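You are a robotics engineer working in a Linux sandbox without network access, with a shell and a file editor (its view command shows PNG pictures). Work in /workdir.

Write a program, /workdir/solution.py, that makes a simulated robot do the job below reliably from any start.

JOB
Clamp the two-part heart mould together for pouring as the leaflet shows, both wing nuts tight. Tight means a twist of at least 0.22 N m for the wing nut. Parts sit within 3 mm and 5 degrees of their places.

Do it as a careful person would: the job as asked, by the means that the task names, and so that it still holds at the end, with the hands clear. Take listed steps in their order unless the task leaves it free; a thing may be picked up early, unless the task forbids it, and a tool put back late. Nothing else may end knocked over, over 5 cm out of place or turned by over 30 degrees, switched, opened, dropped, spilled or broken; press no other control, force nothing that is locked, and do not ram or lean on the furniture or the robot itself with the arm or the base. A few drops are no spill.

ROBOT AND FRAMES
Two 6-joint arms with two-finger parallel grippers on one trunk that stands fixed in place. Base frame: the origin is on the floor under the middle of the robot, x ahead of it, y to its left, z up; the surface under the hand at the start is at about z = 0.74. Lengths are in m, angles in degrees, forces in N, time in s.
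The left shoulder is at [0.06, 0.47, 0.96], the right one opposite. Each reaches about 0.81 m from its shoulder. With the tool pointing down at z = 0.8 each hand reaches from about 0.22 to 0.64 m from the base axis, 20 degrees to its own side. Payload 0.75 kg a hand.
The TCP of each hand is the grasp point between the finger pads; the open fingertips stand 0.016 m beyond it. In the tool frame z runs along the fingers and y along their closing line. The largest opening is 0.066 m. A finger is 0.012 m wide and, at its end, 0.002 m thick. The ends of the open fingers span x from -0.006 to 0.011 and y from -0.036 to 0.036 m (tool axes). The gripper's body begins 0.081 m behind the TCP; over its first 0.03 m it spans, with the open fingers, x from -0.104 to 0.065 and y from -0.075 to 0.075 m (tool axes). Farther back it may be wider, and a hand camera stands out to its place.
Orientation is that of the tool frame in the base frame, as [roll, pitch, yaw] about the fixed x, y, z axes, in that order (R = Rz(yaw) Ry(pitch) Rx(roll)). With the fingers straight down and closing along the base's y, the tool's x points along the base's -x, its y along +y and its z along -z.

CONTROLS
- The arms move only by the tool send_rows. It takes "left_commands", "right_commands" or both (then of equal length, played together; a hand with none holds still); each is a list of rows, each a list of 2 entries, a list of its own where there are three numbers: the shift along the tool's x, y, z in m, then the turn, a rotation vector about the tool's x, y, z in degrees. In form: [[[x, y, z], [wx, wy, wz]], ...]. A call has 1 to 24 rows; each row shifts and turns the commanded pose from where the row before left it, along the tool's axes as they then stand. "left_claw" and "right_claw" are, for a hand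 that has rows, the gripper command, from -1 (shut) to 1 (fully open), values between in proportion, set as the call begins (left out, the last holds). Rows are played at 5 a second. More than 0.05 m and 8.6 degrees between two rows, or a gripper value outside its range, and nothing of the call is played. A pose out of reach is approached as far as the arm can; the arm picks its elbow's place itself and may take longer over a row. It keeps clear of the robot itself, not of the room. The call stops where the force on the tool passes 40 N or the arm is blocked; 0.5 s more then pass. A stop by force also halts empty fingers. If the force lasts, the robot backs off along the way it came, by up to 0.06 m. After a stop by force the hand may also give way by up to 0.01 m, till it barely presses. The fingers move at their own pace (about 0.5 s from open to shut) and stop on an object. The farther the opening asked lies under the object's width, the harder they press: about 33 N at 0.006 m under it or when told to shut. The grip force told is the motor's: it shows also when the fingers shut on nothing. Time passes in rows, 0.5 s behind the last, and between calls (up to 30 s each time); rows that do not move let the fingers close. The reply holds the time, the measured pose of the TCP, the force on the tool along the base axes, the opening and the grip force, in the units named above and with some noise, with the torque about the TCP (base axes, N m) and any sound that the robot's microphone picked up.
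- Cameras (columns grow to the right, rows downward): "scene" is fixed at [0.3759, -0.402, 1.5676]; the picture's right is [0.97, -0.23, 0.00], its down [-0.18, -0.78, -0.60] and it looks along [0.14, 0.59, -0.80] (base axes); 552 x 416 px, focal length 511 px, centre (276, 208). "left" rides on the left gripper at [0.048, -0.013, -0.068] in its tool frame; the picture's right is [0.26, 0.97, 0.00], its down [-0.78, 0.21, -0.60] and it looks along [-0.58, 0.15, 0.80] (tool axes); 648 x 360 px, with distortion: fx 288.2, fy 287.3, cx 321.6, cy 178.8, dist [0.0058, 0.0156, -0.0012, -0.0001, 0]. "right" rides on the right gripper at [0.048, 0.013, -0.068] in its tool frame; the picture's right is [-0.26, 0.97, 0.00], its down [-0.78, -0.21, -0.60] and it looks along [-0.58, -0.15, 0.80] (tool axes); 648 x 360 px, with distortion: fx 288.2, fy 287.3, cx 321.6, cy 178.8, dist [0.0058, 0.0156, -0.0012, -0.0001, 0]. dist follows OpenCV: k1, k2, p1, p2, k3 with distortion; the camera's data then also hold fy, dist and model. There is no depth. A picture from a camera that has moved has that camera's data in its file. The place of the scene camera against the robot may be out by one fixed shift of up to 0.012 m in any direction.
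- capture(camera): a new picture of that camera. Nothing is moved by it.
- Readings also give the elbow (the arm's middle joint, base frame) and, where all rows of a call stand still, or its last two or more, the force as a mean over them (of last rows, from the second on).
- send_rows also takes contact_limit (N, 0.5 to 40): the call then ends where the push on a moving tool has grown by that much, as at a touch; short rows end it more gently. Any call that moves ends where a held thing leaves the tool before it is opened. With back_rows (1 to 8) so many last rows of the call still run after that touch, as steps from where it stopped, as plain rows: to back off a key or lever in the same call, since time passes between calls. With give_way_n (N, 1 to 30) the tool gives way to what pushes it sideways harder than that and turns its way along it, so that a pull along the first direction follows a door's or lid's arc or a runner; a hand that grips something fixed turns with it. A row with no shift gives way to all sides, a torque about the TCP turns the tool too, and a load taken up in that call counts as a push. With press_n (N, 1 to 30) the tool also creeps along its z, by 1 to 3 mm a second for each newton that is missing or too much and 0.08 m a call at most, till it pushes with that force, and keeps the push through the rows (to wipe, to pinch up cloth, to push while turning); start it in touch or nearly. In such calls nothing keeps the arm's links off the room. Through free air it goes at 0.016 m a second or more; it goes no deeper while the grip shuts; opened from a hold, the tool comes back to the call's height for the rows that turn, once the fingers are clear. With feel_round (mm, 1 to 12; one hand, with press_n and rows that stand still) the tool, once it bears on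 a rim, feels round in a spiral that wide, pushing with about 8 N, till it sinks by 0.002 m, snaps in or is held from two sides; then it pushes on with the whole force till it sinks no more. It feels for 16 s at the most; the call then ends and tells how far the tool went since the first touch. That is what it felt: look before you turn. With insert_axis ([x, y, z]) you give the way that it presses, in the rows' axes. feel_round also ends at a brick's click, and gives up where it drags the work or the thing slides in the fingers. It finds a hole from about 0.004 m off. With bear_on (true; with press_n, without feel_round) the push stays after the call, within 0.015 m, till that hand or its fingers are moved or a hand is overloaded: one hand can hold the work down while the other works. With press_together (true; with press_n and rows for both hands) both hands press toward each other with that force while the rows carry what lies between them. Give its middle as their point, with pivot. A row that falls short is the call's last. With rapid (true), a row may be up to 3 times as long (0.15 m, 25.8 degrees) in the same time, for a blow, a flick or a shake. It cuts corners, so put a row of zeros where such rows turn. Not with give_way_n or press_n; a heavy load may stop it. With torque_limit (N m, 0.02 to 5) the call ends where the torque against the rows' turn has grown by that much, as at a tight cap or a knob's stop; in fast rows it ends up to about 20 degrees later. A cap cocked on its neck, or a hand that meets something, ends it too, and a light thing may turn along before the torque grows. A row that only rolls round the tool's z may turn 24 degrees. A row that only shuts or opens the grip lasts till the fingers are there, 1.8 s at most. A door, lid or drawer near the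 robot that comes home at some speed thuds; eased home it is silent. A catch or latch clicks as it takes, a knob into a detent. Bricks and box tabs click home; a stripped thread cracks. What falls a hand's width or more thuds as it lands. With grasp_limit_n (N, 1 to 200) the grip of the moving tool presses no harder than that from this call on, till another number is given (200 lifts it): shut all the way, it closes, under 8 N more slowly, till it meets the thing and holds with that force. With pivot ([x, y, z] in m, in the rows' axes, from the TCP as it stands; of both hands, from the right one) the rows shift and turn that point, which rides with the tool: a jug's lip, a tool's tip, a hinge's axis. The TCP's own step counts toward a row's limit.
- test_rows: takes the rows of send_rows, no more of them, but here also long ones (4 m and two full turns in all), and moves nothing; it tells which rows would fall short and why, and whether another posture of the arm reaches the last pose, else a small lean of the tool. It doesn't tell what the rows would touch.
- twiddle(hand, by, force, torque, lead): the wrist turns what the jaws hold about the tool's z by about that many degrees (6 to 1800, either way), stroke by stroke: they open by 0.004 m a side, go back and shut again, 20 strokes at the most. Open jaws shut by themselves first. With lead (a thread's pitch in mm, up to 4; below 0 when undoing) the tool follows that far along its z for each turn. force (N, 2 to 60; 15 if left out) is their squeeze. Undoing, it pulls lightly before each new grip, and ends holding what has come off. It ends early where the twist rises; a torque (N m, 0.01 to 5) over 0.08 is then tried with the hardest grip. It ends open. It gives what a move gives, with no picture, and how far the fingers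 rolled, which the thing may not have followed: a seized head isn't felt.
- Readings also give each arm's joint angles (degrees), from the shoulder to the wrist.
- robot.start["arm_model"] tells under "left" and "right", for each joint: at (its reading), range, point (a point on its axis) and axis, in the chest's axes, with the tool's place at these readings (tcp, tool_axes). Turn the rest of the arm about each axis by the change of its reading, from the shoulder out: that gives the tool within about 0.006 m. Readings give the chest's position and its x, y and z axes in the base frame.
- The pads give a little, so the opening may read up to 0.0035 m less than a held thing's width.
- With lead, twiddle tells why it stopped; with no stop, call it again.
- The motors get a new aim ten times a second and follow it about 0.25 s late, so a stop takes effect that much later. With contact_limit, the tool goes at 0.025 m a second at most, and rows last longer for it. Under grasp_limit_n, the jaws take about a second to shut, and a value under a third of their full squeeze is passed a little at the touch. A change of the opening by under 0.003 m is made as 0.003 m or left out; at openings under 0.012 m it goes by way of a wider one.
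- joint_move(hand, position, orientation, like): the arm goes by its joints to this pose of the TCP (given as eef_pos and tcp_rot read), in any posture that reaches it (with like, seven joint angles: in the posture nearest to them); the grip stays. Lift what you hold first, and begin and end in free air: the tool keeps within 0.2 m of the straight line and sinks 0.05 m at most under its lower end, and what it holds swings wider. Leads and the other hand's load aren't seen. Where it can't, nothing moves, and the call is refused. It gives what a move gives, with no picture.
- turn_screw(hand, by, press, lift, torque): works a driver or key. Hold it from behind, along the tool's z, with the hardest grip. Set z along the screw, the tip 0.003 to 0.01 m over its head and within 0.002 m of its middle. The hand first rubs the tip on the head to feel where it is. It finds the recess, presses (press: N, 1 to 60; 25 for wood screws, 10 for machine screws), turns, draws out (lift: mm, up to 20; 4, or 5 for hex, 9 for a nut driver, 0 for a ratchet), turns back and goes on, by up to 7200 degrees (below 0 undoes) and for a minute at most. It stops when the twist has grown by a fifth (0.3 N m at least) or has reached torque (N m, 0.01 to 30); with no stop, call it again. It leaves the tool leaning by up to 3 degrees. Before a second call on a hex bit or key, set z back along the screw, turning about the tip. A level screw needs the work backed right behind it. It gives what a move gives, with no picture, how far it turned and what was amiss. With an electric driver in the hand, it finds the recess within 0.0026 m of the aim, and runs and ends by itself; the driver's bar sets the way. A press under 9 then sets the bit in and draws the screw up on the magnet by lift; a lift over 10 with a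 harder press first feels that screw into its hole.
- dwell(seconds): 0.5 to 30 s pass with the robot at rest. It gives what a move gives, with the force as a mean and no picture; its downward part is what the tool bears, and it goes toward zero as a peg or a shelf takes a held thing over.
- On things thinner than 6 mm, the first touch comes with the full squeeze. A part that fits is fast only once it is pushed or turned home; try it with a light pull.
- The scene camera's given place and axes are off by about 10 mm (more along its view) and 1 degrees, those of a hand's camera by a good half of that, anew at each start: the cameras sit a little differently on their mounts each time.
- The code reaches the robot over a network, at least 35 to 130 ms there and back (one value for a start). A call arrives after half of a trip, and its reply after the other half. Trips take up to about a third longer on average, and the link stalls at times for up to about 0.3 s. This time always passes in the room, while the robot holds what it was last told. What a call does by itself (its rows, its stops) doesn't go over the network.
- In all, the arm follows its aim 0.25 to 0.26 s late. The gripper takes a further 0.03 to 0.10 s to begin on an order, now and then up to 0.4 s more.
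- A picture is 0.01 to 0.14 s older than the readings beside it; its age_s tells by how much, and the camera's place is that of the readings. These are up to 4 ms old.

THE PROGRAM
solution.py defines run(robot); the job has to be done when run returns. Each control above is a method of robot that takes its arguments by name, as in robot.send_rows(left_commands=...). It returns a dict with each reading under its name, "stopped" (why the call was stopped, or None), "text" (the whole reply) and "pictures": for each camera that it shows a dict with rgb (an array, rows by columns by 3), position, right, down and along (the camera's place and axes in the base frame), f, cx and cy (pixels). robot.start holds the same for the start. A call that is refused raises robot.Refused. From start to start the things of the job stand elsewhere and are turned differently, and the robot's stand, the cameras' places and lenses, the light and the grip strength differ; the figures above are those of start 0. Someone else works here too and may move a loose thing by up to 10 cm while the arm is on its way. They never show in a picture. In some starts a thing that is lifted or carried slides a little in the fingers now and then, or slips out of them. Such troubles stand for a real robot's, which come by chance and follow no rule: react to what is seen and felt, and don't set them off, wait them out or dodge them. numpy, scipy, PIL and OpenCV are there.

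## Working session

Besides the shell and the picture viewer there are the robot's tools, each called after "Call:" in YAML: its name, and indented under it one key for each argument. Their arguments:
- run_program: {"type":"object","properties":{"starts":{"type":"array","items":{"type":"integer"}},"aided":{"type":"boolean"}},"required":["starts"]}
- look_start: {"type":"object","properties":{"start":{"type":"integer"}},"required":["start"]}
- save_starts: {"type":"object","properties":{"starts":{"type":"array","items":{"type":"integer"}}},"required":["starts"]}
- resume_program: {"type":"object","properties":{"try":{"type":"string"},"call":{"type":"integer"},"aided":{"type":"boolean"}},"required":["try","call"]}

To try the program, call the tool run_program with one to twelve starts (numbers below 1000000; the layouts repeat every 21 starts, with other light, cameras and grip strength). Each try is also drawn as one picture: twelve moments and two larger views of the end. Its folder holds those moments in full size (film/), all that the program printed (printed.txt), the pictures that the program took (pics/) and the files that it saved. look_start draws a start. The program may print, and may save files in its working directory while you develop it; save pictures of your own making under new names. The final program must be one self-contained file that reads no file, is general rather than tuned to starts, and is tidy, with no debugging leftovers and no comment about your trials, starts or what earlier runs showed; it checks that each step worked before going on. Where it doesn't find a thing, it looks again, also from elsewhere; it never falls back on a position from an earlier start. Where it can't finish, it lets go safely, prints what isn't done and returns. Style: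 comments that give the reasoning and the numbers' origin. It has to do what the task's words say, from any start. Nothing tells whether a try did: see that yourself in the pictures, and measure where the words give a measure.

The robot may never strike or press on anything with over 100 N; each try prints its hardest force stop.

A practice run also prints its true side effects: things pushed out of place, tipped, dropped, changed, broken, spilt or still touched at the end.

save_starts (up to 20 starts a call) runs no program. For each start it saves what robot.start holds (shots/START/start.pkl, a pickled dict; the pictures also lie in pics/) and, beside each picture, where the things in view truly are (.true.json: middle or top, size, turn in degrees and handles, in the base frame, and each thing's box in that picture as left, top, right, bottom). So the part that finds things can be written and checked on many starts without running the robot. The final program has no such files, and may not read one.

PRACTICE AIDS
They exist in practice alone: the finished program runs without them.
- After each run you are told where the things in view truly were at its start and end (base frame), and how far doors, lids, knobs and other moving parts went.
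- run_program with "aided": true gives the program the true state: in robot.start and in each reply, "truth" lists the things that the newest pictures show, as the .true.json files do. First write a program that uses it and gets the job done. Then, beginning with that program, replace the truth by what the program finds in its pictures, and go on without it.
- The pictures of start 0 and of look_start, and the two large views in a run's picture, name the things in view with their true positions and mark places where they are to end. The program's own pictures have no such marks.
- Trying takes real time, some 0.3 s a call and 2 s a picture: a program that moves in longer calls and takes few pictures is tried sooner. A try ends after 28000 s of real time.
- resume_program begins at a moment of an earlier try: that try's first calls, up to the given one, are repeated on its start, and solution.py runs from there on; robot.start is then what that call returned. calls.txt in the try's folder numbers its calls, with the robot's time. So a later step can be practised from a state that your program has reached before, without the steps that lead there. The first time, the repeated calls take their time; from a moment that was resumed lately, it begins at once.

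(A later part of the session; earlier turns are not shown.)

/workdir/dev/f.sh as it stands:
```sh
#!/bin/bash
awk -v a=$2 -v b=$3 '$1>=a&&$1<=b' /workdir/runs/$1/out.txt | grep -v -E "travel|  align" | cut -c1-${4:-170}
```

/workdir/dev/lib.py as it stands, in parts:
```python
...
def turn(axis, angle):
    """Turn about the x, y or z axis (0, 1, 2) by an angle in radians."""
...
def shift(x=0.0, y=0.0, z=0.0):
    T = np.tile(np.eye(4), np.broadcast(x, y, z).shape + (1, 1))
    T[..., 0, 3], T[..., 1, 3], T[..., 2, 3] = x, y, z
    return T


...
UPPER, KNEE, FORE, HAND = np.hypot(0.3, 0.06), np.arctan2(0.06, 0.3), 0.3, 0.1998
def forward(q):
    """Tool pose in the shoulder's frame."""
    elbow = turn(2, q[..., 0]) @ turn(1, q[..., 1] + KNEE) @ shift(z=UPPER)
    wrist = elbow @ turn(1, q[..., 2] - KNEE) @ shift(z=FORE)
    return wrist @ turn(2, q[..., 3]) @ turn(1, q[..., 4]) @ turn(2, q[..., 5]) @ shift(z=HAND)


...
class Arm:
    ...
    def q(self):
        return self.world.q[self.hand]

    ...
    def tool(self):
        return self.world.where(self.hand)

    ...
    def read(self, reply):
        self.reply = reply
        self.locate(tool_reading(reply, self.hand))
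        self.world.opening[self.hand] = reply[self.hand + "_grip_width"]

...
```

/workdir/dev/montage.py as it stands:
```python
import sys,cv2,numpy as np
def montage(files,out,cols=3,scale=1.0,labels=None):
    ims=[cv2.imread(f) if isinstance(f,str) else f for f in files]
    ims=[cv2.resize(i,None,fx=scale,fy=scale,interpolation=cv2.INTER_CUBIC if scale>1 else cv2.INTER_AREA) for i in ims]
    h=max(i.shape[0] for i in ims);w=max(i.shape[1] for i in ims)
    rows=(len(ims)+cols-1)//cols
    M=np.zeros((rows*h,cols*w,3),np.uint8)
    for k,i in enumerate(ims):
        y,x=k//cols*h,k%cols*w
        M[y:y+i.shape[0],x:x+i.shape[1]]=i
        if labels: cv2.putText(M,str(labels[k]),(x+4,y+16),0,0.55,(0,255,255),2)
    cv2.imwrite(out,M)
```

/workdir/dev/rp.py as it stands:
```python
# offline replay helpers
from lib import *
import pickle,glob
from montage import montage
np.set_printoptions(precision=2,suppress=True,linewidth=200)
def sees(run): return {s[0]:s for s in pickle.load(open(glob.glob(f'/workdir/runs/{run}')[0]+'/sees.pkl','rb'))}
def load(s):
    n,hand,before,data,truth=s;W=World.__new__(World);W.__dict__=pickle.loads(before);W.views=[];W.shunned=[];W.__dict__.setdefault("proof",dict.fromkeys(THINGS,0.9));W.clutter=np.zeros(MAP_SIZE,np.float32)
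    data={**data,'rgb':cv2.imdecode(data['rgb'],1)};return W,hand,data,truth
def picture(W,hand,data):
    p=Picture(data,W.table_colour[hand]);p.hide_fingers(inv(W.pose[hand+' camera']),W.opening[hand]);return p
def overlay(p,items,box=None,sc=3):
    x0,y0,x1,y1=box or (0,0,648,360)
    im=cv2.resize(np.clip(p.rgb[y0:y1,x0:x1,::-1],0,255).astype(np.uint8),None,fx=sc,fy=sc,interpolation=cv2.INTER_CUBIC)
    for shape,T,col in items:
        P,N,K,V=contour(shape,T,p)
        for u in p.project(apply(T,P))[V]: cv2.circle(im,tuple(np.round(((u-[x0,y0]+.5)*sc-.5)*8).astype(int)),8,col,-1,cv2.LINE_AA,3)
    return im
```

```bash
cd /workdir/dev; cat > t5.py <<'E'
from rp import *
rows=pickle.load(open('t4.pkl','rb'))
def axes(q,sh):
    arm=sh@turn(2,q[0]);tool=sh@forward(q)
    elbow,wrist=arm@turn(1,q[1]+KNEE)@shift(z=UPPER),tool@shift(z=-HAND)@turn(2,-q[5])
    A=np.array([arm[:3,2],arm[:3,1],arm[:3,1],(arm@turn(1,q[1]+q[2]))[:3,2],wrist[:3,1],wrist[:3,2]])
    P=np.array([sh[:3,3],sh[:3,3],elbow[:3,3]]+[wrist[:3,3]]*3);return A,P
for kind in ('pink','blue','bar'):
    X=[];Y=[]
    for r in rows:
        if r['name']!=kind or np.abs(r['rel']).max()>3.5: continue
        A,P=axes(r['q'],r['sh']);c=r['X'][:3,3];J=np.cross(A,c-P)
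        tau=-J[:,2]
        X.append(np.c_[-(J*tau[:,None]).T[:,1:5],[0,0,1]]);Y.append(r['rel'])
    X=np.vstack(X);Y=np.hstack(Y)
    print(kind,len(Y)//3,'rms',np.sqrt((Y.reshape(-1,3)**2).mean(0)))
    for cols in ([4],[0],[1],[0,1],[0,1,2,3],[2,3,4],[0,1,2,3,4]):
        c=np.linalg.lstsq(X[:,cols],Y,rcond=None)[0];e=(Y-X[:,cols]@c).reshape(-1,3)
        print('   ',cols,c,np.sqrt((e**2).mean(0)))
E
OMP_NUM_THREADS=1 python3 t5.py
```

```text
pink 37 rms [0.6  0.81 1.26]
    [4] [1.17] [0.6  0.81 0.47]
    [0] [3.2] [0.64 0.87 0.46]
    [1] [5.87] [0.7  0.93 0.79]
    [0, 1] [ 5.22 -5.91] [0.6  0.82 0.43]
    [0, 1, 2, 3] [  5.18  -4.96 -22.56 -15.92] [0.66 0.76 0.43]
    [2, 3, 4] [-16.04  -4.15   1.21] [0.63 0.77 0.48]
    [0, 1, 2, 3, 4] [  4.19  -3.88 -21.7  -15.02   0.23] [0.65 0.76 0.43]
blue 42 rms [0.56 0.63 0.81]
    [4] [0.71] [0.56 0.63 0.39]
    [0] [1.81] [0.58 0.68 0.44]
    [1] [2.68] [0.61 0.71 0.61]
    [0, 1] [ 3.52 -4.89] [0.55 0.63 0.43]
    [0, 1, 2, 3] [  3.68  -4.94 -19.29   0.78] [0.53 0.63 0.43]
    [2, 3, 4] [-19.11 -11.55   0.76] [0.55 0.62 0.39]
    [0, 1, 2, 3, 4] [ -0.49  -1.23 -16.07   4.87   1.01] [0.54 0.61 0.39]
bar 36 rms [0.56 0.59 0.62]
    [4] [0.5] [0.56 0.59 0.36]
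    [0] [1.29] [0.59 0.61 0.39]
    [1] [1.17] [0.6  0.62 0.53]
    [0, 1] [ 3.04 -4.57] [0.52 0.57 0.38]
    [0, 1, 2, 3] [  2.75  -2.84 -14.01 -18.67] [0.53 0.55 0.38]
    [2, 3, 4] [-14.04 -24.05   0.59] [0.53 0.55 0.37]
    [0, 1, 2, 3, 4] [  1.18  -1.71 -13.15 -17.85   0.38] [0.52 0.56 0.37]
```

```bash
cd /workdir/dev; cat > t6.py <<'E'
import glob,re,json,numpy as np,sys
rows=[]
for d in sorted(sum((glob.glob(f'/workdir/runs/{r}_start*') for r in sys.argv[1:]),[])):
    s=int(d.split('start')[1]);L=open(d+'/out.txt').read().split('\n');name=None;c={}
    for l in L:
        w=l.split()
        if len(w)<3: continue
        if w[1]=='route': name=w[2]
        if w[1]=='left' : c[name]=c.get(name,0)+1
    done=sum('=====' in l for l in L);unf=any('UNFIN' in l for l in L)
    rows.append((s%21,d.split('/')[-1],[c.get(k,0) for k in('pink','pin','blue','bar','nut','funnel')],done,unf,sum('TROUBLE' in l for l in L)))
for r in sorted(rows): print(*r)
E
python3 t6.py 036 037 039 042; python3 -c "
import json,numpy as np
L=json.load(open('layouts.json'))
for k,v in (L.items() if isinstance(L,dict) else enumerate(L)):
    b=[t for t in v if t['name']=='clamp base'][0];c=np.array(b['centre'][:2]);print(k,c,b['yaw'],round(np.linalg.norm(c-[.06,.47]),3),round(np.linalg.norm(c-[.06,-.47]),3))
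"
```

```text
0 036_start105 [1, 2, 1, 1, 2, 1] 10 False 1
0 037_start126 [3, 8, 0, 0, 0, 0] 2 False 9
0 039_start168 [1, 3, 1, 1, 2, 2] 10 False 0
0 042_start63 [1, 6, 3, 1, 2, 3] 10 False 1
1 036_start106 [1, 3, 1, 1, 1, 0] 7 False 9
1 037_start127 [1, 2, 1, 1, 2, 1] 10 False 2
1 042_start64 [1, 2, 1, 1, 2, 1] 10 False 1
2 036_start107 [1, 2, 1, 1, 2, 23] 10 False 6
2 037_start128 [4, 2, 1, 2, 2, 2] 10 False 3
2 042_start65 [1, 2, 4, 1, 2, 1] 10 False 1
3 036_start108 [4, 2, 2, 1, 2, 1] 10 False 0
3 037_start129 [1, 2, 1, 1, 3, 1] 10 False 2
3 042_start66 [4, 2, 1, 1, 2, 2] 10 False 0
4 039_start151 [1, 2, 9, 1, 2, 2] 10 False 2
5 036_start110 [1, 2, 1, 1, 2, 1] 10 False 0
5 037_start131 [1, 2, 1, 1, 2, 1] 10 False 2
5 042_start68 [1, 2, 1, 1, 2, 3] 10 False 0
6 036_start111 [1, 2, 2, 1, 2, 1] 10 False 0
6 039_start153 [1, 2, 1, 1, 2, 3] 10 False 1
6 042_start69 [1, 3, 1, 1, 2, 1] 10 False 0
7 037_start133 [1, 3, 2, 1, 1, 0] 7 True 0
7 039_start175 [1, 2, 1, 1, 1, 0] 7 False 9
8 036_start113 [1, 2, 1, 1, 2, 1] 10 False 1
8 039_start155 [2, 2, 2, 1, 2, 1] 10 False 0
8 042_start71 [1, 2, 1, 1, 2, 3] 10 False 1
9 036_start114 [1, 2, 1, 1, 2, 1] 10 False 1
9 039_start156 [1, 2, 1, 1, 2, 1] 10 False 0
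10 036_start115 [1, 2, 1, 1, 2, 2] 10 False 0
10 037_start136 [1, 2, 1, 1, 2, 3] 10 False 0
10 042_start73 [1, 2, 1, 2, 2, 1] 10 False 1
11 039_start179 [1, 2, 2, 1, 2, 1] 10 False 2
11 042_start74 [1, 2, 5, 1, 2, 1] 10 False 1
12 036_start117 [1, 2, 1, 4, 0, 0] 6 True 7
12 037_start138 [1, 2, 5, 1, 2, 1] 10 False 5
13 039_start160 [4, 2, 1, 1, 2, 0] 7 False 9
13 042_start76 [9, 2, 8, 0, 0, 0] 4 True 5
14 036_start119 [0, 0, 0, 0, 0, 0] 1 True 0
14 037_start140 [1, 2, 1, 1, 2, 3] 10 False 3
15 039_start162 [1, 2, 1, 1, 2, 1] 10 False 2
16 037_start142 [1, 10, 1, 2, 2, 1] 10 False 4
16 042_start79 [1, 2, 1, 1, 2, 1] 10 False 1
17 039_start164 [1, 3, 1, 1, 2, 1] 10 False 0
18 037_start144 [1, 2, 1, 1, 2, 3] 10 False 5
19 037_start145 [1, 9, 5, 1, 2, 1] 10 False 5
19 039_start166 [1, 2, 1, 1, 2, 1] 10 False 3
20 036_start125 [1, 2, 1, 1, 2, 1] 10 False 0
20 039_start167 [1, 2, 1, 1, 2, 1] 10 False 0
20 042_start83 [1, 3, 1, 1, 2, 2] 10 False 2
0 [0.487 0.135] -87.0 0.543 0.741
1 [0.341 0.02 ] 141.0 0.531 0.565
2 [ 0.436 -0.011] 83.0 0.611 0.593
3 [ 0.517 -0.01 ] -98.0 0.663 0.648
4 [ 0.362 -0.111] 174.0 0.655 0.469
5 [0.404 0.005] 32.0 0.578 0.586
6 [ 0.408 -0.009] -117.0 0.592 0.578
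7 [ 0.418 -0.045] -172.0 0.627 0.556
8 [ 0.426 -0.039] 154.0 0.627 0.565
9 [ 0.366 -0.091] 55.0 0.639 0.487
10 [0.335 0.02 ] 94.0 0.527 0.562
11 [ 0.355 -0.049] -2.0 0.597 0.514
12 [0.444 0.001] -10.0 0.606 0.608
13 [0.514 0.022] -102.0 0.638 0.669
14 [0.429 0.015] 142.0 0.586 0.609
15 [ 0.363 -0.055] -49.0 0.606 0.514
16 [ 0.431 -0.055] 174.0 0.643 0.557
17 [ 0.444 -0.038] 107.0 0.637 0.578
18 [0.371 0.219] -163.0 0.4 0.756
19 [ 0.363 -0.12 ] 32.0 0.663 0.463
20 [0.418 0.067] 60.0 0.539 0.645
```

```bash
cd /workdir/dev; cat > t7.py <<'E'
import glob,re,json,numpy as np,sys
out={}
for d in sorted(sum((glob.glob(f'/workdir/runs/{r}_start*') for r in sys.argv[1:]),[])):
    s=int(d.split('start')[1]);L=open(d+'/out.txt').read().split('\n');name=None;c={};k=0
    for l in L:
        w=l.split()
        if len(w)<3: continue
        if w[1]=='route': name=w[2]
        if w[1]=='destination': k=0;c.setdefault(name,[]).append('|')
        if w[1]=='feel': k+=1
        if w[1]=='left' : c[name].append(f"{k}:{float(w[2]):.0f}/{float(w[4]):.0f}");k=0
    for n,v in c.items(): out.setdefault(n,[]).append((s%21,d.split('/')[-1][:3],re.sub(r'(\| )+','| ',' '.join(v))))
for n in ('pink','blue','bar'):
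    print('##',n)
    for r in sorted(out[n]): print(*r)
E
python3 t7.py 036 037 039 042 | awk '/^##/{printf "\n%s\n",$0;next}{printf "%s ;  ",$0}'
```

```text
## pink
0 036 | 1:1/2 ;  0 037 | 14:4/8 14:4/8 0:2/2 ;  0 039 | 0:2/2 ;  0 042 | 0:2/3 ;  1 036 | 0:1/2 ;  1 037 | 0:1/2 ;  1 042 | 0:1/2 ;  2 036 | 0:2/2 ;  2 037 | 14:4/8 14:6/7 14:5/8 0:2/2 ;  2 042 | 0:2/3 ;  3 036 | 7:1/3 | 14:4/8 11:1/2 | 0:2/2 ;  3 037 | 0:1/3 ;  3 042 | 8:3/8 5:3/8 13:3/8 0:2/3 ;  4 039 | 1:1/2 ;  5 036 | 1:0/2 ;  5 037 | 1:2/3 ;  5 042 | 1:2/2 ;  6 036 | 0:2/3 ;  6 039 | 0:2/2 ;  6 042 | 8:2/2 ;  7 037 | 0:1/2 ;  7 039 | 0:1/2 ;  8 036 | 0:1/2 ;  8 039 | 14:4/5 0:2/2 ;  8 042 | 0:2/2 ;  9 036 | 0:1/2 ;  9 039 | 0:1/2 ;  10 036 | 0:2/2 ;  10 037 | 0:2/2 ;  10 042 | 0:2/2 ;  11 039 | 9:2/3 ;  11 042 | 0:3/2 ;  12 036 | 14:3/3 ;  12 037 | 0:2/2 ;  13 039 | 14:5/9 14:5/9 14:5/9 2:2/3 ;  13 042 | 14:6/10 14:6/11 14:9/8 14:8/9 | 14:6/9 14:5/10 14:6/17 1:2/6 | 0:3/3 ;  14 037 | 0:3/3 ;  15 039 | 0:2/2 ;  16 037 | 3:3/4 ;  16 042 | 0:2/2 ;  17 039 | 0:2/2 ;  18 037 | 0:1/2 ;  19 037 | 0:1/2 ;  19 039 | 0:1/2 ;  20 036 | 0:1/2 ;  20 039 | 0:2/2 ;  20 042 | 0:2/2 ;  
## blue
0 036 | 0:1/1 ;  0 039 | 1:1/1 ;  0 042 | 14:5/6 9:0/1 | 7:0/1 ;  1 036 | 1:1/0 ;  1 037 | 0:0/0 ;  1 042 | 0:1/1 ;  2 036 | 0:1/1 ;  2 037 | 0:1/1 ;  2 042 | 8:2/2 | 8:2/4 14:9/11 4:0/0 ;  3 036 | 8:3/5 2:1/2 ;  3 037 | 0:1/1 ;  3 042 | 0:1/2 ;  4 039 | 14:14/17 14:11/11 14:11/11 14:14/18 | 14:11/11 14:11/11 14:11/11 14:13/17 | 9:1/1 ;  5 036 | 0:0/0 ;  5 037 | 0:2/2 ;  5 042 | 5:1/1 ;  6 036 | 14:11/12 6:1/1 ;  6 039 | 0:1/0 ;  6 042 | 0:1/1 ;  7 037 | 14:11/12 0:0/0 ;  7 039 | 0:0/1 ;  8 036 | 0:1/1 ;  8 039 | 0:1/2 | 4:1/1 ;  8 042 | 0:1/1 ;  9 036 | 0:-2/1 ;  9 039 | 7:0/0 ;  10 036 | 0:1/1 ;  10 037 | 0:1/1 ;  10 042 | 2:0/0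 ;  11 039 | 14:12/13 0:1/1 ;  11 042 | 14:10/12 14:11/11 14:9/12 14:11/12 | 0:0/1 ;  12 036 | 0:0/1 ;  12 037 | 14:5/7 14:12/12 14:11/12 1:1/1 | 6:1/1 ;  13 039 | 0:1/1 ;  13 042 | 14:12/12 14:12/12 14:12/12 7:3/4 | 14:9/11 14:12/13 14:12/12 12:1/2 ;  14 037 | 0:1/1 ;  15 039 | 3:0/0 ;  16 037 | 0:0/0 ;  16 042 | 0:-0/0 ;  17 039 | 0:1/2 ;  18 037 | 0:1/1 ;  19 037 | 3:3/5 14:4/6 14:9/11 14:6/7 | 0:1/1 ;  19 039 | 0:0/1 ;  20 036 | 0:0/0 ;  20 039 | 0:1/1 ;  20 042 | 0:1/1 ;  
## bar
0 036 | 6:0/1 ;  0 039 | 6:1/1 ;  0 042 | 6:1/1 ;  1 036 | 6:0/1 ;  1 037 | 6:1/1 ;  1 042 | 6:-0/-0 ;  2 036 | 6:0/2 ;  2 037 | 6:2/1 | 6:0/1 ;  2 042 | 6:-0/1 ;  3 036 | 6:1/1 ;  3 037 | 6:0/1 ;  3 042 | 6:1/1 ;  4 039 | 6:0/1 ;  5 036 | 6:0/0 ;  5 037 | 6:0/0 ;  5 042 | 6:0/1 ;  6 036 | 6:1/2 ;  6 039 | 6:1/1 ;  6 042 | 6:-0/0 ;  7 037 | 6:0/1 ;  7 039 | 6:0/0 ;  8 036 | 6:1/1 ;  8 039 | 6:0/2 ;  8 042 | 6:-0/2 ;  9 036 | 6:0/1 ;  9 039 | 6:-1/0 ;  10 036 | 6:1/2 ;  10 037 | 6:0/2 ;  10 042 | 6:2/4 13:1/1 ;  11 039 | 6:-0/1 ;  11 042 | 6:0/1 ;  12 036 | 6:2/4 | 14:21/25 | 14:9/18 6:1/4 | ;  12 037 | 6:1/1 ;  13 039 | 6:2/3 ;  14 037 | 6:0/1 ;  15 039 | 6:0/1 ;  16 037 | 6:-0/2 | 6:-0/1 ;  16 042 | 6:0/0 ;  17 039 | 6:1/1 ;  18 037 | 6:0/0 ;  19 037 | 6:-0/1 ;  19 039 | 6:-1/-0 ;  20 036 | 6:1/1 ;  20 039 | 6:1/2 ;  20 042 | 6:-0/1 ;  
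```

```bash
cd /workdir/dev; cat > t8.py <<'E'
# true relative pose at each look during slab insertions: t8.py name runs...
import glob,re,pickle,numpy as np,sys
np.set_printoptions(precision=1,suppress=True,linewidth=220)
name=sys.argv[1];N={'pink':'pink mould half','blue':'blue mould half','base':'clamp base'};host=dict(pink='base',blue='pink')[name]
for run in sys.argv[2:]:
    d='/workdir/runs/'+run;L=open(d+'/out.txt').read().split('\n');cur=None;ev={}
    log={n:r for n,nm,k,r in pickle.load(open(d+'/log.pkl','rb')) if nm=='capture'}
    print('##',run);tr={};on=False;last=None
    for l in L:
        w=l.split()
        if len(w)<3: continue
        if w[1]=='route': cur=w[2];on=False
        if w[1]=='destination': on=cur==name and w[-1]=='True'
        if w[1]=='advance': last=re.findall(r'\(([^()]*)\)',l)[-1:] 
        if w[1]=='see':
            for t in log[int(w[0])]['truth']:
                if t['name']=='core pin': continue
                tr[t['name']]=t
            if on:
                a,b=tr[N[name]],tr[N[host]];y=np.radians(b['yaw']);R=np.array([[np.cos(y),np.sin(y),0],[-np.sin(y),np.cos(y),0],[0,0,1]])
                rel=R@(np.array(a['centre'])-b['centre'])*1e3-[0,0,dict(pink=-12,blue=19)[name]]
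                pins=[f"pin{(R@(np.array(t['centre'])-b['centre'])*1e3).round(1)}t{t['tilt']}" for t in log[int(w[0])]['truth'] if t['name']=='core pin']
                print(w[0],rel.round(1),'yaw',(a['yaw']-b['yaw']+90)%180-90,'tilt',a['tilt'],'host',(np.array(b['centre'][:2])*1e3).round(),b['yaw'],*pins if name=='blue' else '',last)
        if w[1]=='left' and on: print('     ',l)
        if w[1]=='placed?': on=False
E
python3 t8.py blue 039_start151 042_start74 037_start138
```

```text
## 039_start151
244 [ 1.2 17.2 61. ] yaw 0.0 tilt 0 host [ 361. -111.] -6.0 pin[31.1  0.3 10. ]t0 ['0.1, 1.1, -0.4']
248 [ 1.2 17.2 25. ] yaw 0.0 tilt 0 host [ 361. -111.] -6.0 pin[31.1  0.3 10. ]t0 ['0.7, 0.7, 0.3']
269 [ 0.3 16.1 13. ] yaw 1.0 tilt 5 host [ 361. -111.] -6.0 pin[31.   1.3 10. ]t6 ['0.8, 1.3, 21.1']
       269 left 14.1 proud 17.2
274 [-1.8 16.9 25. ] yaw 0.0 tilt 0 host [ 361. -111.] -6.0 pin[30.   1.1 10. ]t5 ['-0.6, 1.3, -0.3']
298 [-0.6 15.  10. ] yaw 2.0 tilt 1 host [ 361. -110.] -6.0 pin[31.1  0.3 10. ]t5 ['0.8, 1.0, 14.9']
       298 left 10.6 proud 11.2
303 [ 2.5 14.3 25. ] yaw 0.0 tilt 1 host [ 361. -110.] -6.0 pin[31.1  0.3 10. ]t4 ['0.9, 1.6, 0.5']
326 [ 2.3 16.3 11. ] yaw 2.0 tilt 1 host [ 361. -110.] -6.0 pin[31.1  0.3 10. ]t5 ['1.9, 1.0, 14.6']
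       326 left 11.1 proud 11.4
331 [ 2.2 17.3 24. ] yaw 0.0 tilt 0 host [ 361. -110.] -6.0 pin[31.2 -0.7 10. ]t0 ['0.8, 0.8, 0.5']
354 [ 4.2 17.5 14. ] yaw 1.0 tilt 6 host [ 361. -110.] -6.0 pin[31.   1.3 10. ]t8 ['1.5, 0.6, 17.6']
       354 left 13.7 proud 17.6
361 [ 1.3 16.2 60. ] yaw 0.0 tilt 0 host [ 361. -110.] -6.0 pin[31.1  0.3 10. ]t6 ['1.5, 0.6, 17.6']
365 [ 2.4 15.3 25. ] yaw 0.0 tilt 1 host [ 361. -110.] -6.0 pin[31.1  0.3 10. ]t6 ['1.6, 0.7, 0.2']
389 [ 1.3 16.2 10. ] yaw 2.0 tilt 1 host [ 361. -110.] -6.0 pin[31.1  0.3 10. ]t5 ['1.2, 1.7, 14.7']
       389 left 10.9 proud 11.4
394 [ 0.5 14.1 25. ] yaw 0.0 tilt 0 host [ 361. -110.] -6.0 pin[31.2 -0.7 10. ]t0 ['0.7, 0.9, 0.2']
422 [ 0.5 14.1 10. ] yaw 2.0 tilt 1 host [ 362. -110.] -6.0 pin[30.1  0.2 10. ]t3 ['1.2, 1.7, 15.1']
       422 left 10.7 proud 11.4
427 [ 2.3 16.3 25. ] yaw 0.0 tilt 0 host [ 362. -110.] -6.0 pin[30.3 -0.8 10. ]t0 ['-0.1, 0.2, -0.1']
451 [ 2.4 15.3 11. ] yaw 2.0 tilt 0 host [ 362. -110.] -6.0 pin[31.1  0.3 10. ]t8 ['2.1, 1.4, 15.5']
       451 left 11.0 proud 11.3
456 [ 0.2 17.1 25. ] yaw 0.0 tilt 0 host [ 362. -110.] -6.0 pin[31.1  0.3 10. ]t6 ['1.0, 0.4, 0.3']
481 [ 2.3 16.3 13. ] yaw 3.0 tilt 5 host [ 361. -110.] -6.0 pin[31.   1.3 10. ]t8 ['1.9, 1.3, 18.1']
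       481 left 13.1 proud 17.2
521 [ 0.9  1.1 61. ] yaw 0.0 tilt 0 host [ 361. -110.] -6.0 pin[31.   1.3 10. ]t6 ['0.4, 0.9, -0.1']
525 [ 0.9  1.1 25. ] yaw 0.0 tilt 1 host [ 361. -110.] -6.0 pin[31.   1.3 10. ]t6 ['0.7, 0.6, -0.0']
552 [-2.1  0.8  0. ] yaw 0.0 tilt 0 host [ 361. -110.] -6.0 pin[-32.2   0.6  10. ]t7 pin[30.1  0.2 10. ]t7 ['0.7, 1.5, 4.3']
       552 left 0.8 proud 1.2
558 [-2.1  0.8  0. ] yaw 0.0 tilt 0 host [ 361. -110.] -6.0 pin[-32.2   0.6  10. ]t6 pin[30.1  0.2 10. ]t6 ['0.7, 1.5, 4.3']
## 042_start74
166 [-0.  1. 57.] yaw 0.0 tilt 0 host [355. -49.] 178.0 pin[-31.   -0.1  10. ]t0 ['0.3, -0.4, -0.4']
170 [-0.1  2.  25. ] yaw 0.0 tilt 0 host [355. -49.] 178.0 pin[-31.   -0.1  10. ]t0 ['1.1, -0.6, 0.5']
199 [ 0. -1. 10.] yaw 2.0 tilt 2 host [355. -49.] 178.0 pin[-31.   -1.1  10. ]t2 ['1.8, -1.6, 13.7']
       199 left 10.3 proud 11.6
204 [ 1.  1. 28.] yaw 0.0 tilt 0 host [355. -49.] 178.0 pin[-31.   -0.1  10. ]t0 ['1.4, -0.7, 1.8']
235 [-2.  -1.1 10. ] yaw -1.0 tilt 1 host [355. -49.] 178.0 pin[-32.1   0.9  10. ]t6 ['1.9, -0.8, 14.8']
       235 left 11.3 proud 11.3
240 [-3.1  1.9 26. ] yaw 0.0 tilt 1 host [355. -49.] 178.0 pin[-32.1   0.9  10. ]t4 ['2.0, 0.7, 0.7']
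270 [-3.  -1.1  9. ] yaw 1.0 tilt 3 host [355. -49.] 178.0 pin[-31.   -0.1  10. ]t2 ['2.2, -0.6, 13.4']
       270 left 9.4 proud 11.9
275 [-2.  -1.1 27. ] yaw 0.0 tilt 1 host [355. -49.] 178.0 pin[-31.   -0.1  10. ]t0 ['1.9, -0.2, 1.8']
303 [-2.9 -4.1 11. ] yaw 1.0 tilt 0 host [355. -49.] 178.0 pin[-31.   -0.1  10. ]t0 ['2.3, -1.6, 15.5']
       303 left 11.4 proud 12.0
345 [-1.  1. 61.] yaw 0.0 tilt 1 host [355. -49.] 178.0 ['0.5, 0.3, 0.1']
349 [-1. -1. 25.] yaw 0.0 tilt 0 host [355. -49.] 178.0 ['0.8, -0.0, -0.0']
359 [-1. -1.  0.] yaw 0.0 tilt 0 host [355. -49.] 178.0 pin[31.   0.1 10. ]t2 pin[-32.   -0.1  10. ]t2 ['1.2, 0.8, 3.7']
       359 left 0.2 proud 0.8
365 [-1. -1.  0.] yaw 0.0 tilt 0 host [355. -49.] 178.0 pin[31.   0.1 10. ]t2 pin[-31.   -0.1  10. ]t2 ['1.2, 0.8, 3.7']
## 037_start138
185 [-1.6 -2.3 61. ] yaw 0.0 tilt 0 host [445.   1.] -10.0 pin[-31.6   0.5  10. ]t0 pin[31.4  0.5 10. ]t0 ['0.6, 0.3, -0.8']
189 [ 0.  0. 24.] yaw 0.0 tilt 1 host [445.   1.] -10.0 pin[-31.6   0.5  10. ]t0 pin[31.4  0.5 10. ]t0 ['2.0, -0.2, 0.2']
219 [-2.1  0.6  4. ] yaw 0.0 tilt 4 host [445.   1.] -10.0 pin[-31.6   0.5  10. ]t5 pin[30.4  0.3 10. ]t3 ['-0.0, -0.9, 8.3']
       219 left 4.8 proud 7.1
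224 [-2.  -0.3 26. ] yaw 0.0 tilt 0 host [445.   1.] -10.0 pin[-31.6   0.5  10. ]t4 pin[31.6 -0.5 10. ]t0 ['2.4, 0.7, 0.6']
246 [-1.3  1.8 11. ] yaw 1.0 tilt 1 host [445.   1.] -10.0 pin[-30.6   0.7  10. ]t6 pin[31.4  0.5 10. ]t2 ['1.9, -1.2, 15.4']
       246 left 11.6 proud 11.7
251 [ 1.5 -2.8 26. ] yaw 0.0 tilt 1 host [445.   1.] -10.0 pin[-31.6   0.5  10. ]t6 pin[30.4  0.3 10. ]t0 ['1.5, -0.5, 0.8']
275 [ 2.   0.3 10. ] yaw 0.0 tilt 2 host [445.   1.] -10.0 pin[-30.6   0.7  10. ]t7 pin[31.6 -0.5 10. ]t2 ['0.9, -1.8, 14.2']
       275 left 10.7 proud 11.6
280 [-0.2  1.  24. ] yaw 0.0 tilt 0 host [445.   1.] -10.0 pin[-31.4  -0.5  10. ]t0 pin[31.4  0.5 10. ]t5 ['0.6, -0.2, -1.8']
296 [-1.3  1.8  0. ] yaw 0.0 tilt 0 host [444.   2.] -10.0 pin[-31.6   0.5  10. ]t6 pin[30.4  0.3 10. ]t5 ['0.8, -0.5, 4.3']
       296 left 0.8 proud 1.2
302 [-1.3  1.8  0. ] yaw 0.0 tilt 0 host [444.   2.] -10.0 pin[-31.6   0.5  10. ]t6 pin[30.4  0.3 10. ]t5 ['0.8, -0.5, 4.3']
323 [ 1.   0.2 62. ] yaw 0.0 tilt 0 host [444.   1.] -10.0 pin[-30.6   0.7  10. ]t3 pin[31.6 -0.5 10. ]t0 ['-0.1, -1.2, 0.3']
327 [-1.  -0.2 24. ] yaw 0.0 tilt 0 host [444.   1.] -10.0 pin[-30.6   0.7  10. ]t3 pin[31.6 -0.5 10. ]t0 ['0.5, -0.3, 0.1']
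348 [-1.  -0.2  0. ] yaw 0.0 tilt 0 host [444.   1.] -10.0 pin[-30.4  -0.3  10. ]t2 pin[31.6 -0.5 10. ]t2 ['1.4, -0.9, 4.5']
       348 left 1.0 proud 0.8
354 [-1.  -0.2  0. ] yaw 0.0 tilt 0 host [444.   1.] -10.0 pin[-30.4  -0.3  10. ]t2 pin[31.6 -0.5 10. ]t2 ['1.4, -0.9, 4.5']
```

```bash
cd /workdir/dev; python3 t8.py pink 037_start126 037_start128 042_start66 039_start160 042_start76
```

```text
## 037_start126
42 [-2.9  1.2 80. ] yaw 0.0 tilt 0 host [487. 135.] -87.0 ['1.3, -0.7, 0.3']
48 [-2.   0.1 12. ] yaw 0.0 tilt 0 host [487. 135.] -87.0 ['0.4, 0.0, -0.3']
70 [-4.1 -1.8  3. ] yaw 0.0 tilt 3 host [487. 135.] -87.0 ['0.8, -1.0, 8.4']
        70 left 3.8 proud 8.0
75 [-3.1 -1.8 12. ] yaw 0.0 tilt 0 host [487. 135.] -87.0 ['-0.1, 0.1, -0.7']
98 [-3.1 -1.8  3. ] yaw 0.0 tilt 3 host [487. 135.] -87.0 ['1.7, -1.4, 8.0']
        98 left 3.9 proud 7.7
103 [ 0.1  2.  14. ] yaw 0.0 tilt 1 host [487. 135.] -87.0 ['1.0, -0.5, 0.9']
110 [ 0.1  1.  -0. ] yaw 0.0 tilt 0 host [487. 135.] -87.0 ['0.6, -0.7, 5.4']
       110 left 1.9 proud 2.1
116 [ 0.  0. -0.] yaw 0.0 tilt 0 host [487. 135.] -87.0 ['0.6, -0.7, 5.4']
## 037_start128
44 [-4.2  1.5 80. ] yaw 0.0 tilt 0 host [436. -11.] 83.0 ['-0.3, -0.2, -0.3']
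50 [-4.1  0.5 13. ] yaw 0.0 tilt 0 host [436. -11.] 83.0 ['0.5, -1.4, 0.2']
74 [-1.2  1.9  3. ] yaw 0.0 tilt 3 host [436. -11.] 83.0 ['1.0, -1.2, 10.5']
        74 left 4.5 proud 7.7
79 [-5.6  4.4 13. ] yaw 0.0 tilt 0 host [436. -11.] 83.0 ['-1.5, -2.0, -0.7']
105 [-0.1  1.   4. ] yaw 1.0 tilt 1 host [436. -11.] 83.0 ['2.2, -2.1, 10.2']
       105 left 5.5 proud 6.9
109 [ 0.4  5.1 16. ] yaw 0.0 tilt 1 host [436. -11.] 83.0 []
135 [-3.1  0.6  3. ] yaw 1.0 tilt 3 host [436. -11.] 83.0 ['0.8, -0.9, 8.1']
       135 left 4.6 proud 7.9
140 [-2.2  1.7 12. ] yaw 0.0 tilt 1 host [436. -11.] 83.0 ['-1.1, -1.3, -0.7']
150 [-1.  -0.1 -0. ] yaw 0.0 tilt 0 host [436. -11.] 83.0 ['1.2, -0.4, 5.3']
       150 left 1.8 proud 1.9
156 [-1.  -0.1 -0. ] yaw 0.0 tilt 0 host [436. -11.] 83.0 ['1.2, -0.4, 5.3']
## 042_start66
89 [ 2.7  2.4 82. ] yaw 1.0 tilt 1 host [517. -10.] -98.0 ['1.4, 0.2, 0.2']
95 [ 2.7  2.4 14. ] yaw 0.0 tilt 1 host [517. -10.] -98.0 ['0.8, 1.0, 0.6']
112 [0.7 2.1 3. ] yaw 0.0 tilt 3 host [517. -10.] -98.0 ['0.1, 1.4, 6.7']
       112 left 3.2 proud 7.6
117 [ 3.1 -0.6 13. ] yaw 0.0 tilt 1 host [517. -10.] -98.0 ['0.4, 0.2, -2.1']
135 [2.  0.3 3. ] yaw 1.0 tilt 3 host [517. -10.] -98.0 ['2.1, 1.0, 6.6']
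       135 left 3.1 proud 7.5
140 [ 4.7  2.7 13. ] yaw 0.0 tilt 1 host [517. -10.] -98.0 ['1.0, -0.0, -1.5']
160 [3.8 1.5 3. ] yaw 0.0 tilt 3 host [517. -10.] -98.0 ['1.5, 0.5, 7.6']
       160 left 3.2 proud 7.7
165 [ 1.7  2.3 14. ] yaw 0.0 tilt 1 host [517. -10.] -98.0 ['1.2, 0.5, 0.3']
173 [-0.3  2.   1. ] yaw 0.0 tilt 1 host [517. -10.] -98.0 ['1.2, 1.9, 5.2']
       173 left 1.7 proud 2.6
179 [-0.1  1.  -0. ] yaw 0.0 tilt 0 host [517. -10.] -98.0 ['1.2, 1.9, 5.2']
## 039_start160
45 [ 4.1 -0.1 79. ] yaw 1.0 tilt 1 host [514.  23.] -102.0 ['-0.8, -0.0, -0.7']
51 [ 4.1 -0.1 12. ] yaw 1.0 tilt 1 host [514.  23.] -102.0 ['-0.7, -1.2, 0.0']
80 [ 2.4 -1.5  4. ] yaw 1.0 tilt 3 host [514.  23.] -102.0 ['0.0, -0.1, 7.9']
        80 left 5.0 proud 9.2
85 [ 4.5 -2.1 13. ] yaw 1.0 tilt 0 host [514.  23.] -102.0 ['-0.7, -3.0, 1.2']
112 [ 2.3 -1.6  3. ] yaw 0.0 tilt 3 host [513.  23.] -101.0 ['1.5, -0.3, 8.1']
       112 left 4.8 proud 8.9
117 [ 4.3 -1.2 14. ] yaw 0.0 tilt 0 host [513.  23.] -101.0 ['-2.8, -0.9, 1.7']
144 [2.9 0.6 3. ] yaw 1.0 tilt 3 host [513.  23.] -101.0 ['0.8, -1.0, 8.1']
       144 left 4.6 proud 8.8
149 [-1.4 -3.3 11. ] yaw 0.0 tilt 1 host [513.  23.] -101.0 ['-4.6, 1.1, -1.9']
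165 [-0.8 -1.2 -0. ] yaw 0.0 tilt 0 host [513.  23.] -101.0 ['-2.5, 2.0, 5.1']
       165 left 1.6 proud 2.8
171 [-0.8 -1.2 -0. ] yaw 0.0 tilt 0 host [513.  23.] -101.0 ['-2.5, 2.0, 5.1']
## 042_start76
62 [ 4.1 -0.1 87. ] yaw 0.0 tilt 0 host [514.  22.] -102.0 ['-0.6, -0.4, -0.4']
68 [ 3.1 -0.4 12. ] yaw 1.0 tilt 1 host [514.  22.] -102.0 ['0.0, -1.7, 0.3']
93 [5.9 1.1 4. ] yaw 1.0 tilt 4 host [512.  23.] -101.0 ['-0.7, -1.5, 9.8']
        93 left 6.3 proud 10.3
98 [ 4.7 -3.2 11. ] yaw 0.0 tilt 0 host [512.  23.] -101.0 ['-1.5, -2.7, -0.4']
127 [ 1.4 -1.8  4. ] yaw -1.0 tilt 4 host [511.  24.] -101.0 ['0.1, -0.7, 9.5']
       127 left 6.0 proud 10.7
132 [ 5.9  1.1 12. ] yaw 0.0 tilt 0 host [511.  24.] -101.0 ['-1.5, -1.5, 0.1']
157 [7.7 2.5 6. ] yaw 0.0 tilt 0 host [511.  24.] -101.0 ['-0.1, -0.2, 11.6']
       157 left 8.6 proud 8.1
162 [ 1.6  2.3 10. ] yaw 0.0 tilt 0 host [511.  24.] -101.0 ['-0.0, -0.3, -2.4']
191 [ 1.7 -3.7  7. ] yaw 0.0 tilt 2 host [511.  24.] -101.0 ['-0.1, -0.0, 11.0']
       191 left 8.5 proud 9.2
278 [ 4.7  1.9 84. ] yaw 0.0 tilt 0 host [511.  24.] -101.0 ['-0.0, -0.0, -0.2']
284 [ 2.9  0.6 10. ] yaw 0.0 tilt 1 host [511.  24.] -101.0 ['0.1, -1.3, -0.3']
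309 [ 4.1 -0.2  4. ] yaw 1.0 tilt 3 host [511.  24.] -101.0 ['0.9, -1.7, 8.9']
       309 left 5.5 proud 9.0
314 [ 3.5 -2.4 12. ] yaw 0.0 tilt 1 host [511.  24.] -101.0 ['-1.3, -2.0, 0.6']
340 [ 5.4 -2.1  4. ] yaw -1.0 tilt 3 host [511.  24.] -100.0 ['0.8, -0.3, 8.7']
       340 left 5.4 proud 9.9
345 [ 5.9  1.  13. ] yaw -1.0 tilt 1 host [511.  24.] -100.0 ['-1.2, -2.3, 1.1']
374 [7.1 0.4 9. ] yaw 1.0 tilt 5 host [511.  24.] -101.0 ['-0.0, 0.1, 9.6']
       374 left 6.1 proud 17.1
379 [-1.4 -3.3 12. ] yaw 0.0 tilt 0 host [511.  24.] -101.0 ['-4.5, 2.1, 0.8']
392 [-0.6 -2.2  4. ] yaw 0.0 tilt 0 host [511.  24.] -101.0 ['-1.4, 1.2, 5.5']
       392 left 2.0 proud 6.1
433 [ 3.5 -2.4 64. ] yaw 1.0 tilt 1 host [511.  24.] -101.0 ['-0.6, -0.3, -0.6']
438 [ 1.4 -1.8  9. ] yaw 0.0 tilt 0 host [511.  24.] -101.0 ['-0.4, -1.3, -0.8']
450 [1.  0.2 1. ] yaw 0.0 tilt 1 host [511.  24.] -101.0 ['1.6, -0.5, 6.6']
       450 left 3.1 proud 3.3
456 [ 1.   0.2 -0. ] yaw 0.0 tilt 0 host [511.  24.] -101.0 ['1.6, -0.5, 6.6']
```

```bash
cd /workdir/dev; for a in "037_start126 0 72" "037_start128 0 76" "042_start66 60 114" "039_start160 0 82" "039_start155 0 80" "036_start108 0 130"; do echo "## $a"; ./f.sh $a 170 | grep -E "route|see|left|upset|shoved" | tail -12; done
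```

```text
## 037_start126 0 72
  17   see l pink:0.97/47 bar:0.79/195 block:0.98/89 pin 1:0.76/22 pin 2:0.89/20 nut 2:0.93/28 base:0.86/136 blue:0.99/194
  20   see l base:0.94/97 pink:0.97/187 blue:0.90/148 bar:0.87/78 block:0.88/50 funnel:0.92/153 pin 1!:0.89/13 nut 1!:0.89/12
  20 route pink left 0.1 False [ 3.  0. 24.] 0.0
  23   see l base:0.88/129[ 3.3 -1.   0.3  0.1  0.1] pink:0.95/143[ 3.4 -1.   0.1 -0.5  0. ]
  26   see l base:0.92/44[ 3.5 -1.1  0.2  0.1  0.1] pink:0.97/171[ 3.7 -1.2  0.2 -0.5  0. ]
  29   see l base!:0.82/16 pink:0.97/174[ 3.7 -1.5  0.3 -0.5  0. ] blue!:0.26/104
  38   see l base:0.71/26[ 3.4 -1.4  0.1  0.   0.1] pink^:0.95/150[ 2.9 -2.4  0.5 -0.3  0.2] blue!:0.12/103
  42   see l pink^:0.94/149[ 3.  -2.2  0.9  0.3  0.3]
  48   see l base:0.79/67[ 3.1 -1.3  0.1  0.   0.1] pink^:0.88/150[ 3.5 -1.7  1.4  0.   0.2]
  70   upset pink
  70   see l base:0.85/70[ 3.1 -1.2  0.1  0.   0.1] pink^:0.75/149[ 3.8 -1.9  1.5  0.4 -0.1]
  70 left 3.8 proud 8.0
## 037_start128 0 76
  17   see l base:0.98/33 pink:1.00/203 bar:0.79/209 block:0.96/109 pin 1:0.86/20 pin 2:0.79/19 blue:0.99/193
  20   see l base:0.77/61 pink:0.99/168 blue:0.97/157 bar:0.92/59
  20 route pink left 2.7 False [ 9.  0. 23.] 20.0
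  23   see l base:0.85/142[ 1.1 -0.1  0.4  0.4  0.1]
  27   see l pink:0.98/139[0.7 0.7 0.1 0.6 0. ]
  30   see l pink:0.96/150[0.8 0.6 0.1 0.6 0. ]
  39   see l pink^:0.93/106[0.8 0.4 0.4 0.7 0.4]
  44   see l base:0.95/21[ 1.3 -0.2  0.3  0.3  0.1] pink^:0.95/105[1.3 1.7 0.8 0.4 0.5]
  50   see l base:0.97/15[ 1.3 -0.1  0.3  0.3  0.1] pink^:0.93/104[1.8 1.5 1.1 0.4 0.2]
  74   upset pink
  74   see l base!:0.97/8 pink^:0.79/122[2.  1.9 1.2 0.4 0.2]
  74 left 4.5 proud 7.7
## 042_start66 60 114
  66   see l base:0.67/41[-2.7  6.1  0.2  1.9  0.7] pink:0.98/165[-4.   7.4  0.   0.8  0. ]
  66 route pink right 5.2 False [11.  0. 22.] 30.0
  70   see r base:0.59/151[-2.8  5.9  0.2  1.8  0.7] pink:0.96/135[-4.   7.5  0.   0.8  0.1]
  73   see r pink:0.99/127[-4.3  7.7  0.1  0.8  0.1]
  76   see r pink:0.98/136[-4.3  7.7  0.   0.8  0.1]
  85   see r pink^:0.96/115[-4.8  7.2  0.2  0.6  0.4]
  89   see r pink^:0.96/115[-3.4  9.9 -0.5  0.8 -0.1]
  95   see r base:0.58/67[-2.9  5.5  0.2  1.8  0.7] pink^:0.95/115[-3.6  9.9 -0.1  1.3 -0.2]
 112   upset pink
 112   see r base:0.66/45[-3.   5.4  0.2  1.8  0.7] pink^:0.94/115[-2.5  9.7  0.1  1.4  0.4]
 112 left 3.2 proud 7.6
## 039_start160 0 82
  20 route pink left 9.3 False [11.  0. 22.] 30.0
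  23   see l base:0.83/186[2.7 0.5 0.4 1.6 0.7] pink:0.86/65[ 1.8  2.7 -0.   0.6  0.1] blue!:0.30/42
  26   see l base:0.77/30[2.7 0.3 0.3 1.6 0.6] pink:0.95/167[1.4 1.8 0.1 0.5 0.1]
  29   see l base!:0.64/17 pink:0.97/171[1.5 1.5 0.2 0.4 0.1]
  38   see l base:0.67/33[2.8 0.  0.3 1.5 0.6] pink^:0.95/142[ 2.   2.   0.4 -0.5  0.2]
  39 REFUSED it found no way there; nothing moved [-45.46  27.18 104.92  40.56  39.83  93.49] {'hand': 'left', 'position': [0.5170208723586949, 0.034455702135532174, 0.93
  40 REFUSED it found no way there; nothing moved [-39.85  43.11  66.81   4.75  61.29  -8.96] {'hand': 'left', 'position': [0.5170208723586949, 0.034455702135532174, 0.93
  45   see l base:0.96/29[ 2.9 -0.1  0.2  1.5  0.6] pink^:0.96/143[ 3.4  1.5  1.9  1.  -0.5]
  51   see l base:0.78/68[2.8 0.1 0.2 1.4 0.5] pink^:0.84/142[ 3.2  1.7  1.4  0.8 -0.4]
  80   upset pink
  80   see l base:0.87/52[2.8 0.3 0.2 1.4 0.5] pink^:0.63/143[3.7 1.1 1.  1.  0.6]
  80 left 5.0 proud 9.2
## 039_start155 0 80
  17   see l base:0.75/56 pink:0.97/120 blue:0.97/160 bar:0.74/201 block:0.97/108 pin 1:0.67/21 pin 2:0.71/21 nut 1!:0.88/12
  20   see l base:0.64/100 pink:0.91/176 blue:0.97/158 bar:0.78/99 block:0.91/26
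  20 route pink left 2.9 False [ 9.  0. 23.] 20.0
  23   see l base:0.87/149[ 1.5  2.3  0.3 -0.6  0.2] pink!:0.43/41
  26   see l base:0.76/65[ 1.4  2.4  0.2 -0.6  0.2] pink:0.97/166[0.9 2.3 0.1 0.4 0. ]
  29   see l base:0.77/26[ 1.5  2.3  0.2 -0.6  0.2] pink:0.97/170[1.1 2.1 0.2 0.4 0.1]
  38   see l base:0.89/20[ 1.6  2.3  0.2 -0.6  0.2] pink^:0.98/147[1.2 2.1 0.1 0.1 0.3]
  42   see l pink^:0.97/147[1.6 3.1 0.9 0.4 0.1]
  48   see l base:0.87/83[ 1.3  2.5  0.2 -0.6  0.2] pink^:0.67/147[1.3 3.2 1.4 0.2 0.3]
  72   see l base:0.90/66[ 1.2  2.7  0.2 -0.6  0.2] pink^:0.59/147[ 1.6  2.6  1.4 -0.3 -0.5]
  72 left 4.1 proud 4.7
  77   see l base:0.90/80[ 1.1  2.8  0.2 -0.6  0.2] pink^:0.61/147[ 1.5  2.7  1.1  0.2 -0.5]
## 036_start108 0 130
  85   see r pink^:0.96/139[-5.8  7.2  0.2  1.2  0.2]
  89   see r pink^:0.97/139[-3.5 10.   0.1  0.5 -0.1]
  95   see r base:0.65/62[-3.9  5.6  0.2  1.8  0.6] pink^:0.96/139[-3.2  9.2  1.4  1.   0.1]
 115   upset pink
 115   see r base:0.71/43[-3.9  5.5  0.2  1.8  0.6] pink^:0.94/139[-3.3  9.3  1.5  1.7  0.4]
 115 left 1.0 proud 2.6
 121   upset pink
 121   see r base:0.64/133[-3.9  5.6  0.1  1.7  0.5] pink:0.93/162[-3.8  9.   0.7  1.5  0.8]
 121 route pink right 6.7 False [11.  0. 22.] 30.0
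 124   see r base:0.68/176[-3.8  5.6  0.1  1.7  0.5] pink:0.98/220[-3.8  9.1  0.8  1.5  0.5]
 127   see r base:0.63/130[-3.8  5.6  0.1  1.6  0.5] pink:0.94/154[-3.8  8.8  0.7  1.5  0.5]
 130   see r base:0.69/118[-3.8  5.6  0.1  1.6  0.4] pink:0.98/165[-3.8  8.8  0.9  1.5  0.3]
```

```bash
cd /workdir/dev; cat mo.py; ./f.sh 042_start66 0 70 220 | grep -E "see|found|upset|shoved"; ./f.sh 039_start160 0 24 220 | grep -E "see|found|upset|shoved"; python3 mo.py 042_start66 70 95
```

```text
# mo.py run n n ... [run n n ...]   (crop=x0,y0,x1,y1 in 648x360 px)
import sys,cv2,glob
from montage import montage
ims=[];crop=None
for a in sys.argv[1:]:
    if a.startswith('crop='): crop=[int(int(v)*1.5) for v in a[5:].split(',')]
    elif '_' in a: d=glob.glob('/workdir/runs/'+a)[0]
    else:
        im=cv2.imread(f'{d}/v{int(a):04d}.jpg')
        if crop: im=im[crop[1]:crop[3],crop[0]:crop[2]].copy();cv2.putText(im,a,(4,22),0,.8,(255,255,255),2)
        ims.append(im)
w=ims[0].shape[1];cols=2 if len(ims)<=4 and not crop else 3 if len(ims)<=9 and not crop else 4
montage(ims,'/workdir/view/a.png',cols,min(1.5,1600/cols/w))
   4   found base 0.75 [ 0.51 -0.02  0.74]
   4   found nut 1 0.95 [ 0.34 -0.16  0.75]
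   4   found nut 2 0.94 [ 0.35 -0.04  0.75]
   4   see r base:0.78/132 nut 1:0.95/45 nut 2:0.94/38
   7   found blue 0.77 [0.61 0.2  0.74]
   7   found bar 0.8 [ 0.63 -0.14  0.75]
   7   found block 0.99 [ 0.52 -0.24  0.74]
   7   found pin 1 0.78 [ 0.52 -0.2   0.75]
   7   found pin 2 0.75 [ 0.52 -0.23  0.75]
   7   see r base:0.80/195 nut 1:0.93/34 blue:0.77/134[-20.8   2.1  -0.    2.8   0.1] bar:0.80/211 block:0.99/190 pin 1:0.90/27 pin 2:0.85/29
  10   see r base:0.61/56[-12.3   1.6   0.6   2.9   0.4] bar:0.79/210[-6.6 12.7 -0.1  1.6  0.1] block:0.98/161 pin 1:0.88/26 pin 2:0.87/25 nut 1:0.92/56
  14   upset nut 1
  14   found pink 0.95 [0.45 0.21 0.74]
  14   see l base:0.73/95 blue:0.91/34[-17.    4.   -0.1   2.3   0. ] nut 1:0.85/30 nut 2:0.93/34 pink:0.95/149
  17   see l base:0.71/117 pink:0.98/181 blue:0.97/161 bar:0.68/146 block:0.79/39
  20   see l base:0.56/53 pink:0.99/163 blue:0.95/153
  24   see r base:0.77/79 bar:0.73/210[-0.2 12.7  0.2  1.2  0. ] block:0.95/44 pin 1:0.73/48
  27   see r base:0.81/154 blue:0.87/36 bar:0.92/60[-0.5 12.2  0.2  1.   0. ] block:0.98/79 pin 1:0.75/49 nut 2:0.97/53
  30   see r nut 1:0.93/74 nut 2:0.93/67
  33   see r base:0.77/26 bar:0.64/146[-0.9 12.5  0.2  0.8  0. ] block:0.96/92 pin 1:0.84/37 pin 2!:0.47/9
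  36   found funnel 0.84 [ 0.41 -0.29  0.74]
  36   see r base:0.87/44 block:0.99/188 pin 1:0.91/25 pin 2:0.89/39 nut 1:0.98/51 funnel:0.97/134
  40   upset pink
  40   see l base:0.69/73[-3.   5.5  0.3  1.9  0.7] pink:0.98/162[-7.5  7.3  0.4  0.5  0.2] bar!:0.24/98
  43   see l base:0.64/70[-2.8  5.6  0.3  1.9  0.7] pink:0.97/168[-7.7  7.1  0.6  0.5  0.2]
  52   see l base:0.49/80[-2.8  5.6  0.3  1.9  0.7] pink^:0.97/144[-7.4  7.4  0.3  0.7  0.3]
  55   upset nut 1
  55   see l base!:0.46/13 pink^:0.97/144[-5.   7.6  0.3  0.8 -0.7]
  66   see l base:0.67/41[-2.7  6.1  0.2  1.9  0.7] pink:0.98/165[-4.   7.4  0.   0.8  0. ]
  70   see r base:0.59/151[-2.8  5.9  0.2  1.8  0.7] pink:0.96/135[-4.   7.5  0.   0.8  0.1]
   4   found base 0.65 [0.5  0.01 0.74]
   4   found funnel 0.66 [ 0.37 -0.14  0.74]
   4   found nut 1 0.96 [ 0.46 -0.22  0.75]
   4   see r base:0.73/112 funnel:0.66/115 nut 1:0.96/40
   7   found blue 0.76 [0.58 0.21 0.74]
   7   found bar 0.8 [ 0.64 -0.06  0.75]
   7   found block 0.97 [ 0.53 -0.27  0.74]
   7   found pin 1 0.77 [ 0.53 -0.23  0.75]
   7   found nut 2 0.98 [ 0.61 -0.3   0.75]
   7   see r base:0.73/140 funnel:0.83/139 nut 1:0.96/49 blue:0.76/132[-14.1  -3.5  -0.    1.6   0. ] bar:0.80/189 block:0.97/185 pin 1:0.87/27 nut 2:0.98/48
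  10   found pin 2 0.69 [ 0.53 -0.27  0.75]
  10   see r base:0.64/54 bar:0.81/79 block:0.95/150 funnel:0.96/151 pin 1:0.63/23 nut 1:0.95/41 nut 2:0.93/33 pin 2:0.77/24
  14   found pink 0.98 [0.45 0.2  0.74]
  14   see l base:0.74/141 blue:0.92/33 bar:0.75/74 funnel:0.79/111 nut 1:0.78/24 pink:0.98/147
  17   see l base:0.76/132 pink:0.96/168 blue:0.95/158 bar:0.83/177 block:0.92/33
  20   see l base:0.82/122 pink:0.92/164 blue:0.98/155
  23   see l base:0.83/186[2.7 0.5 0.4 1.6 0.7] pink:0.86/65[ 1.8  2.7 -0.   0.6  0.1] blue!:0.30/42
```

```bash
cd /workdir/dev; python3 mo.py 042_start66 4 27 70 039_start160 23
```

```text
(no output)
```

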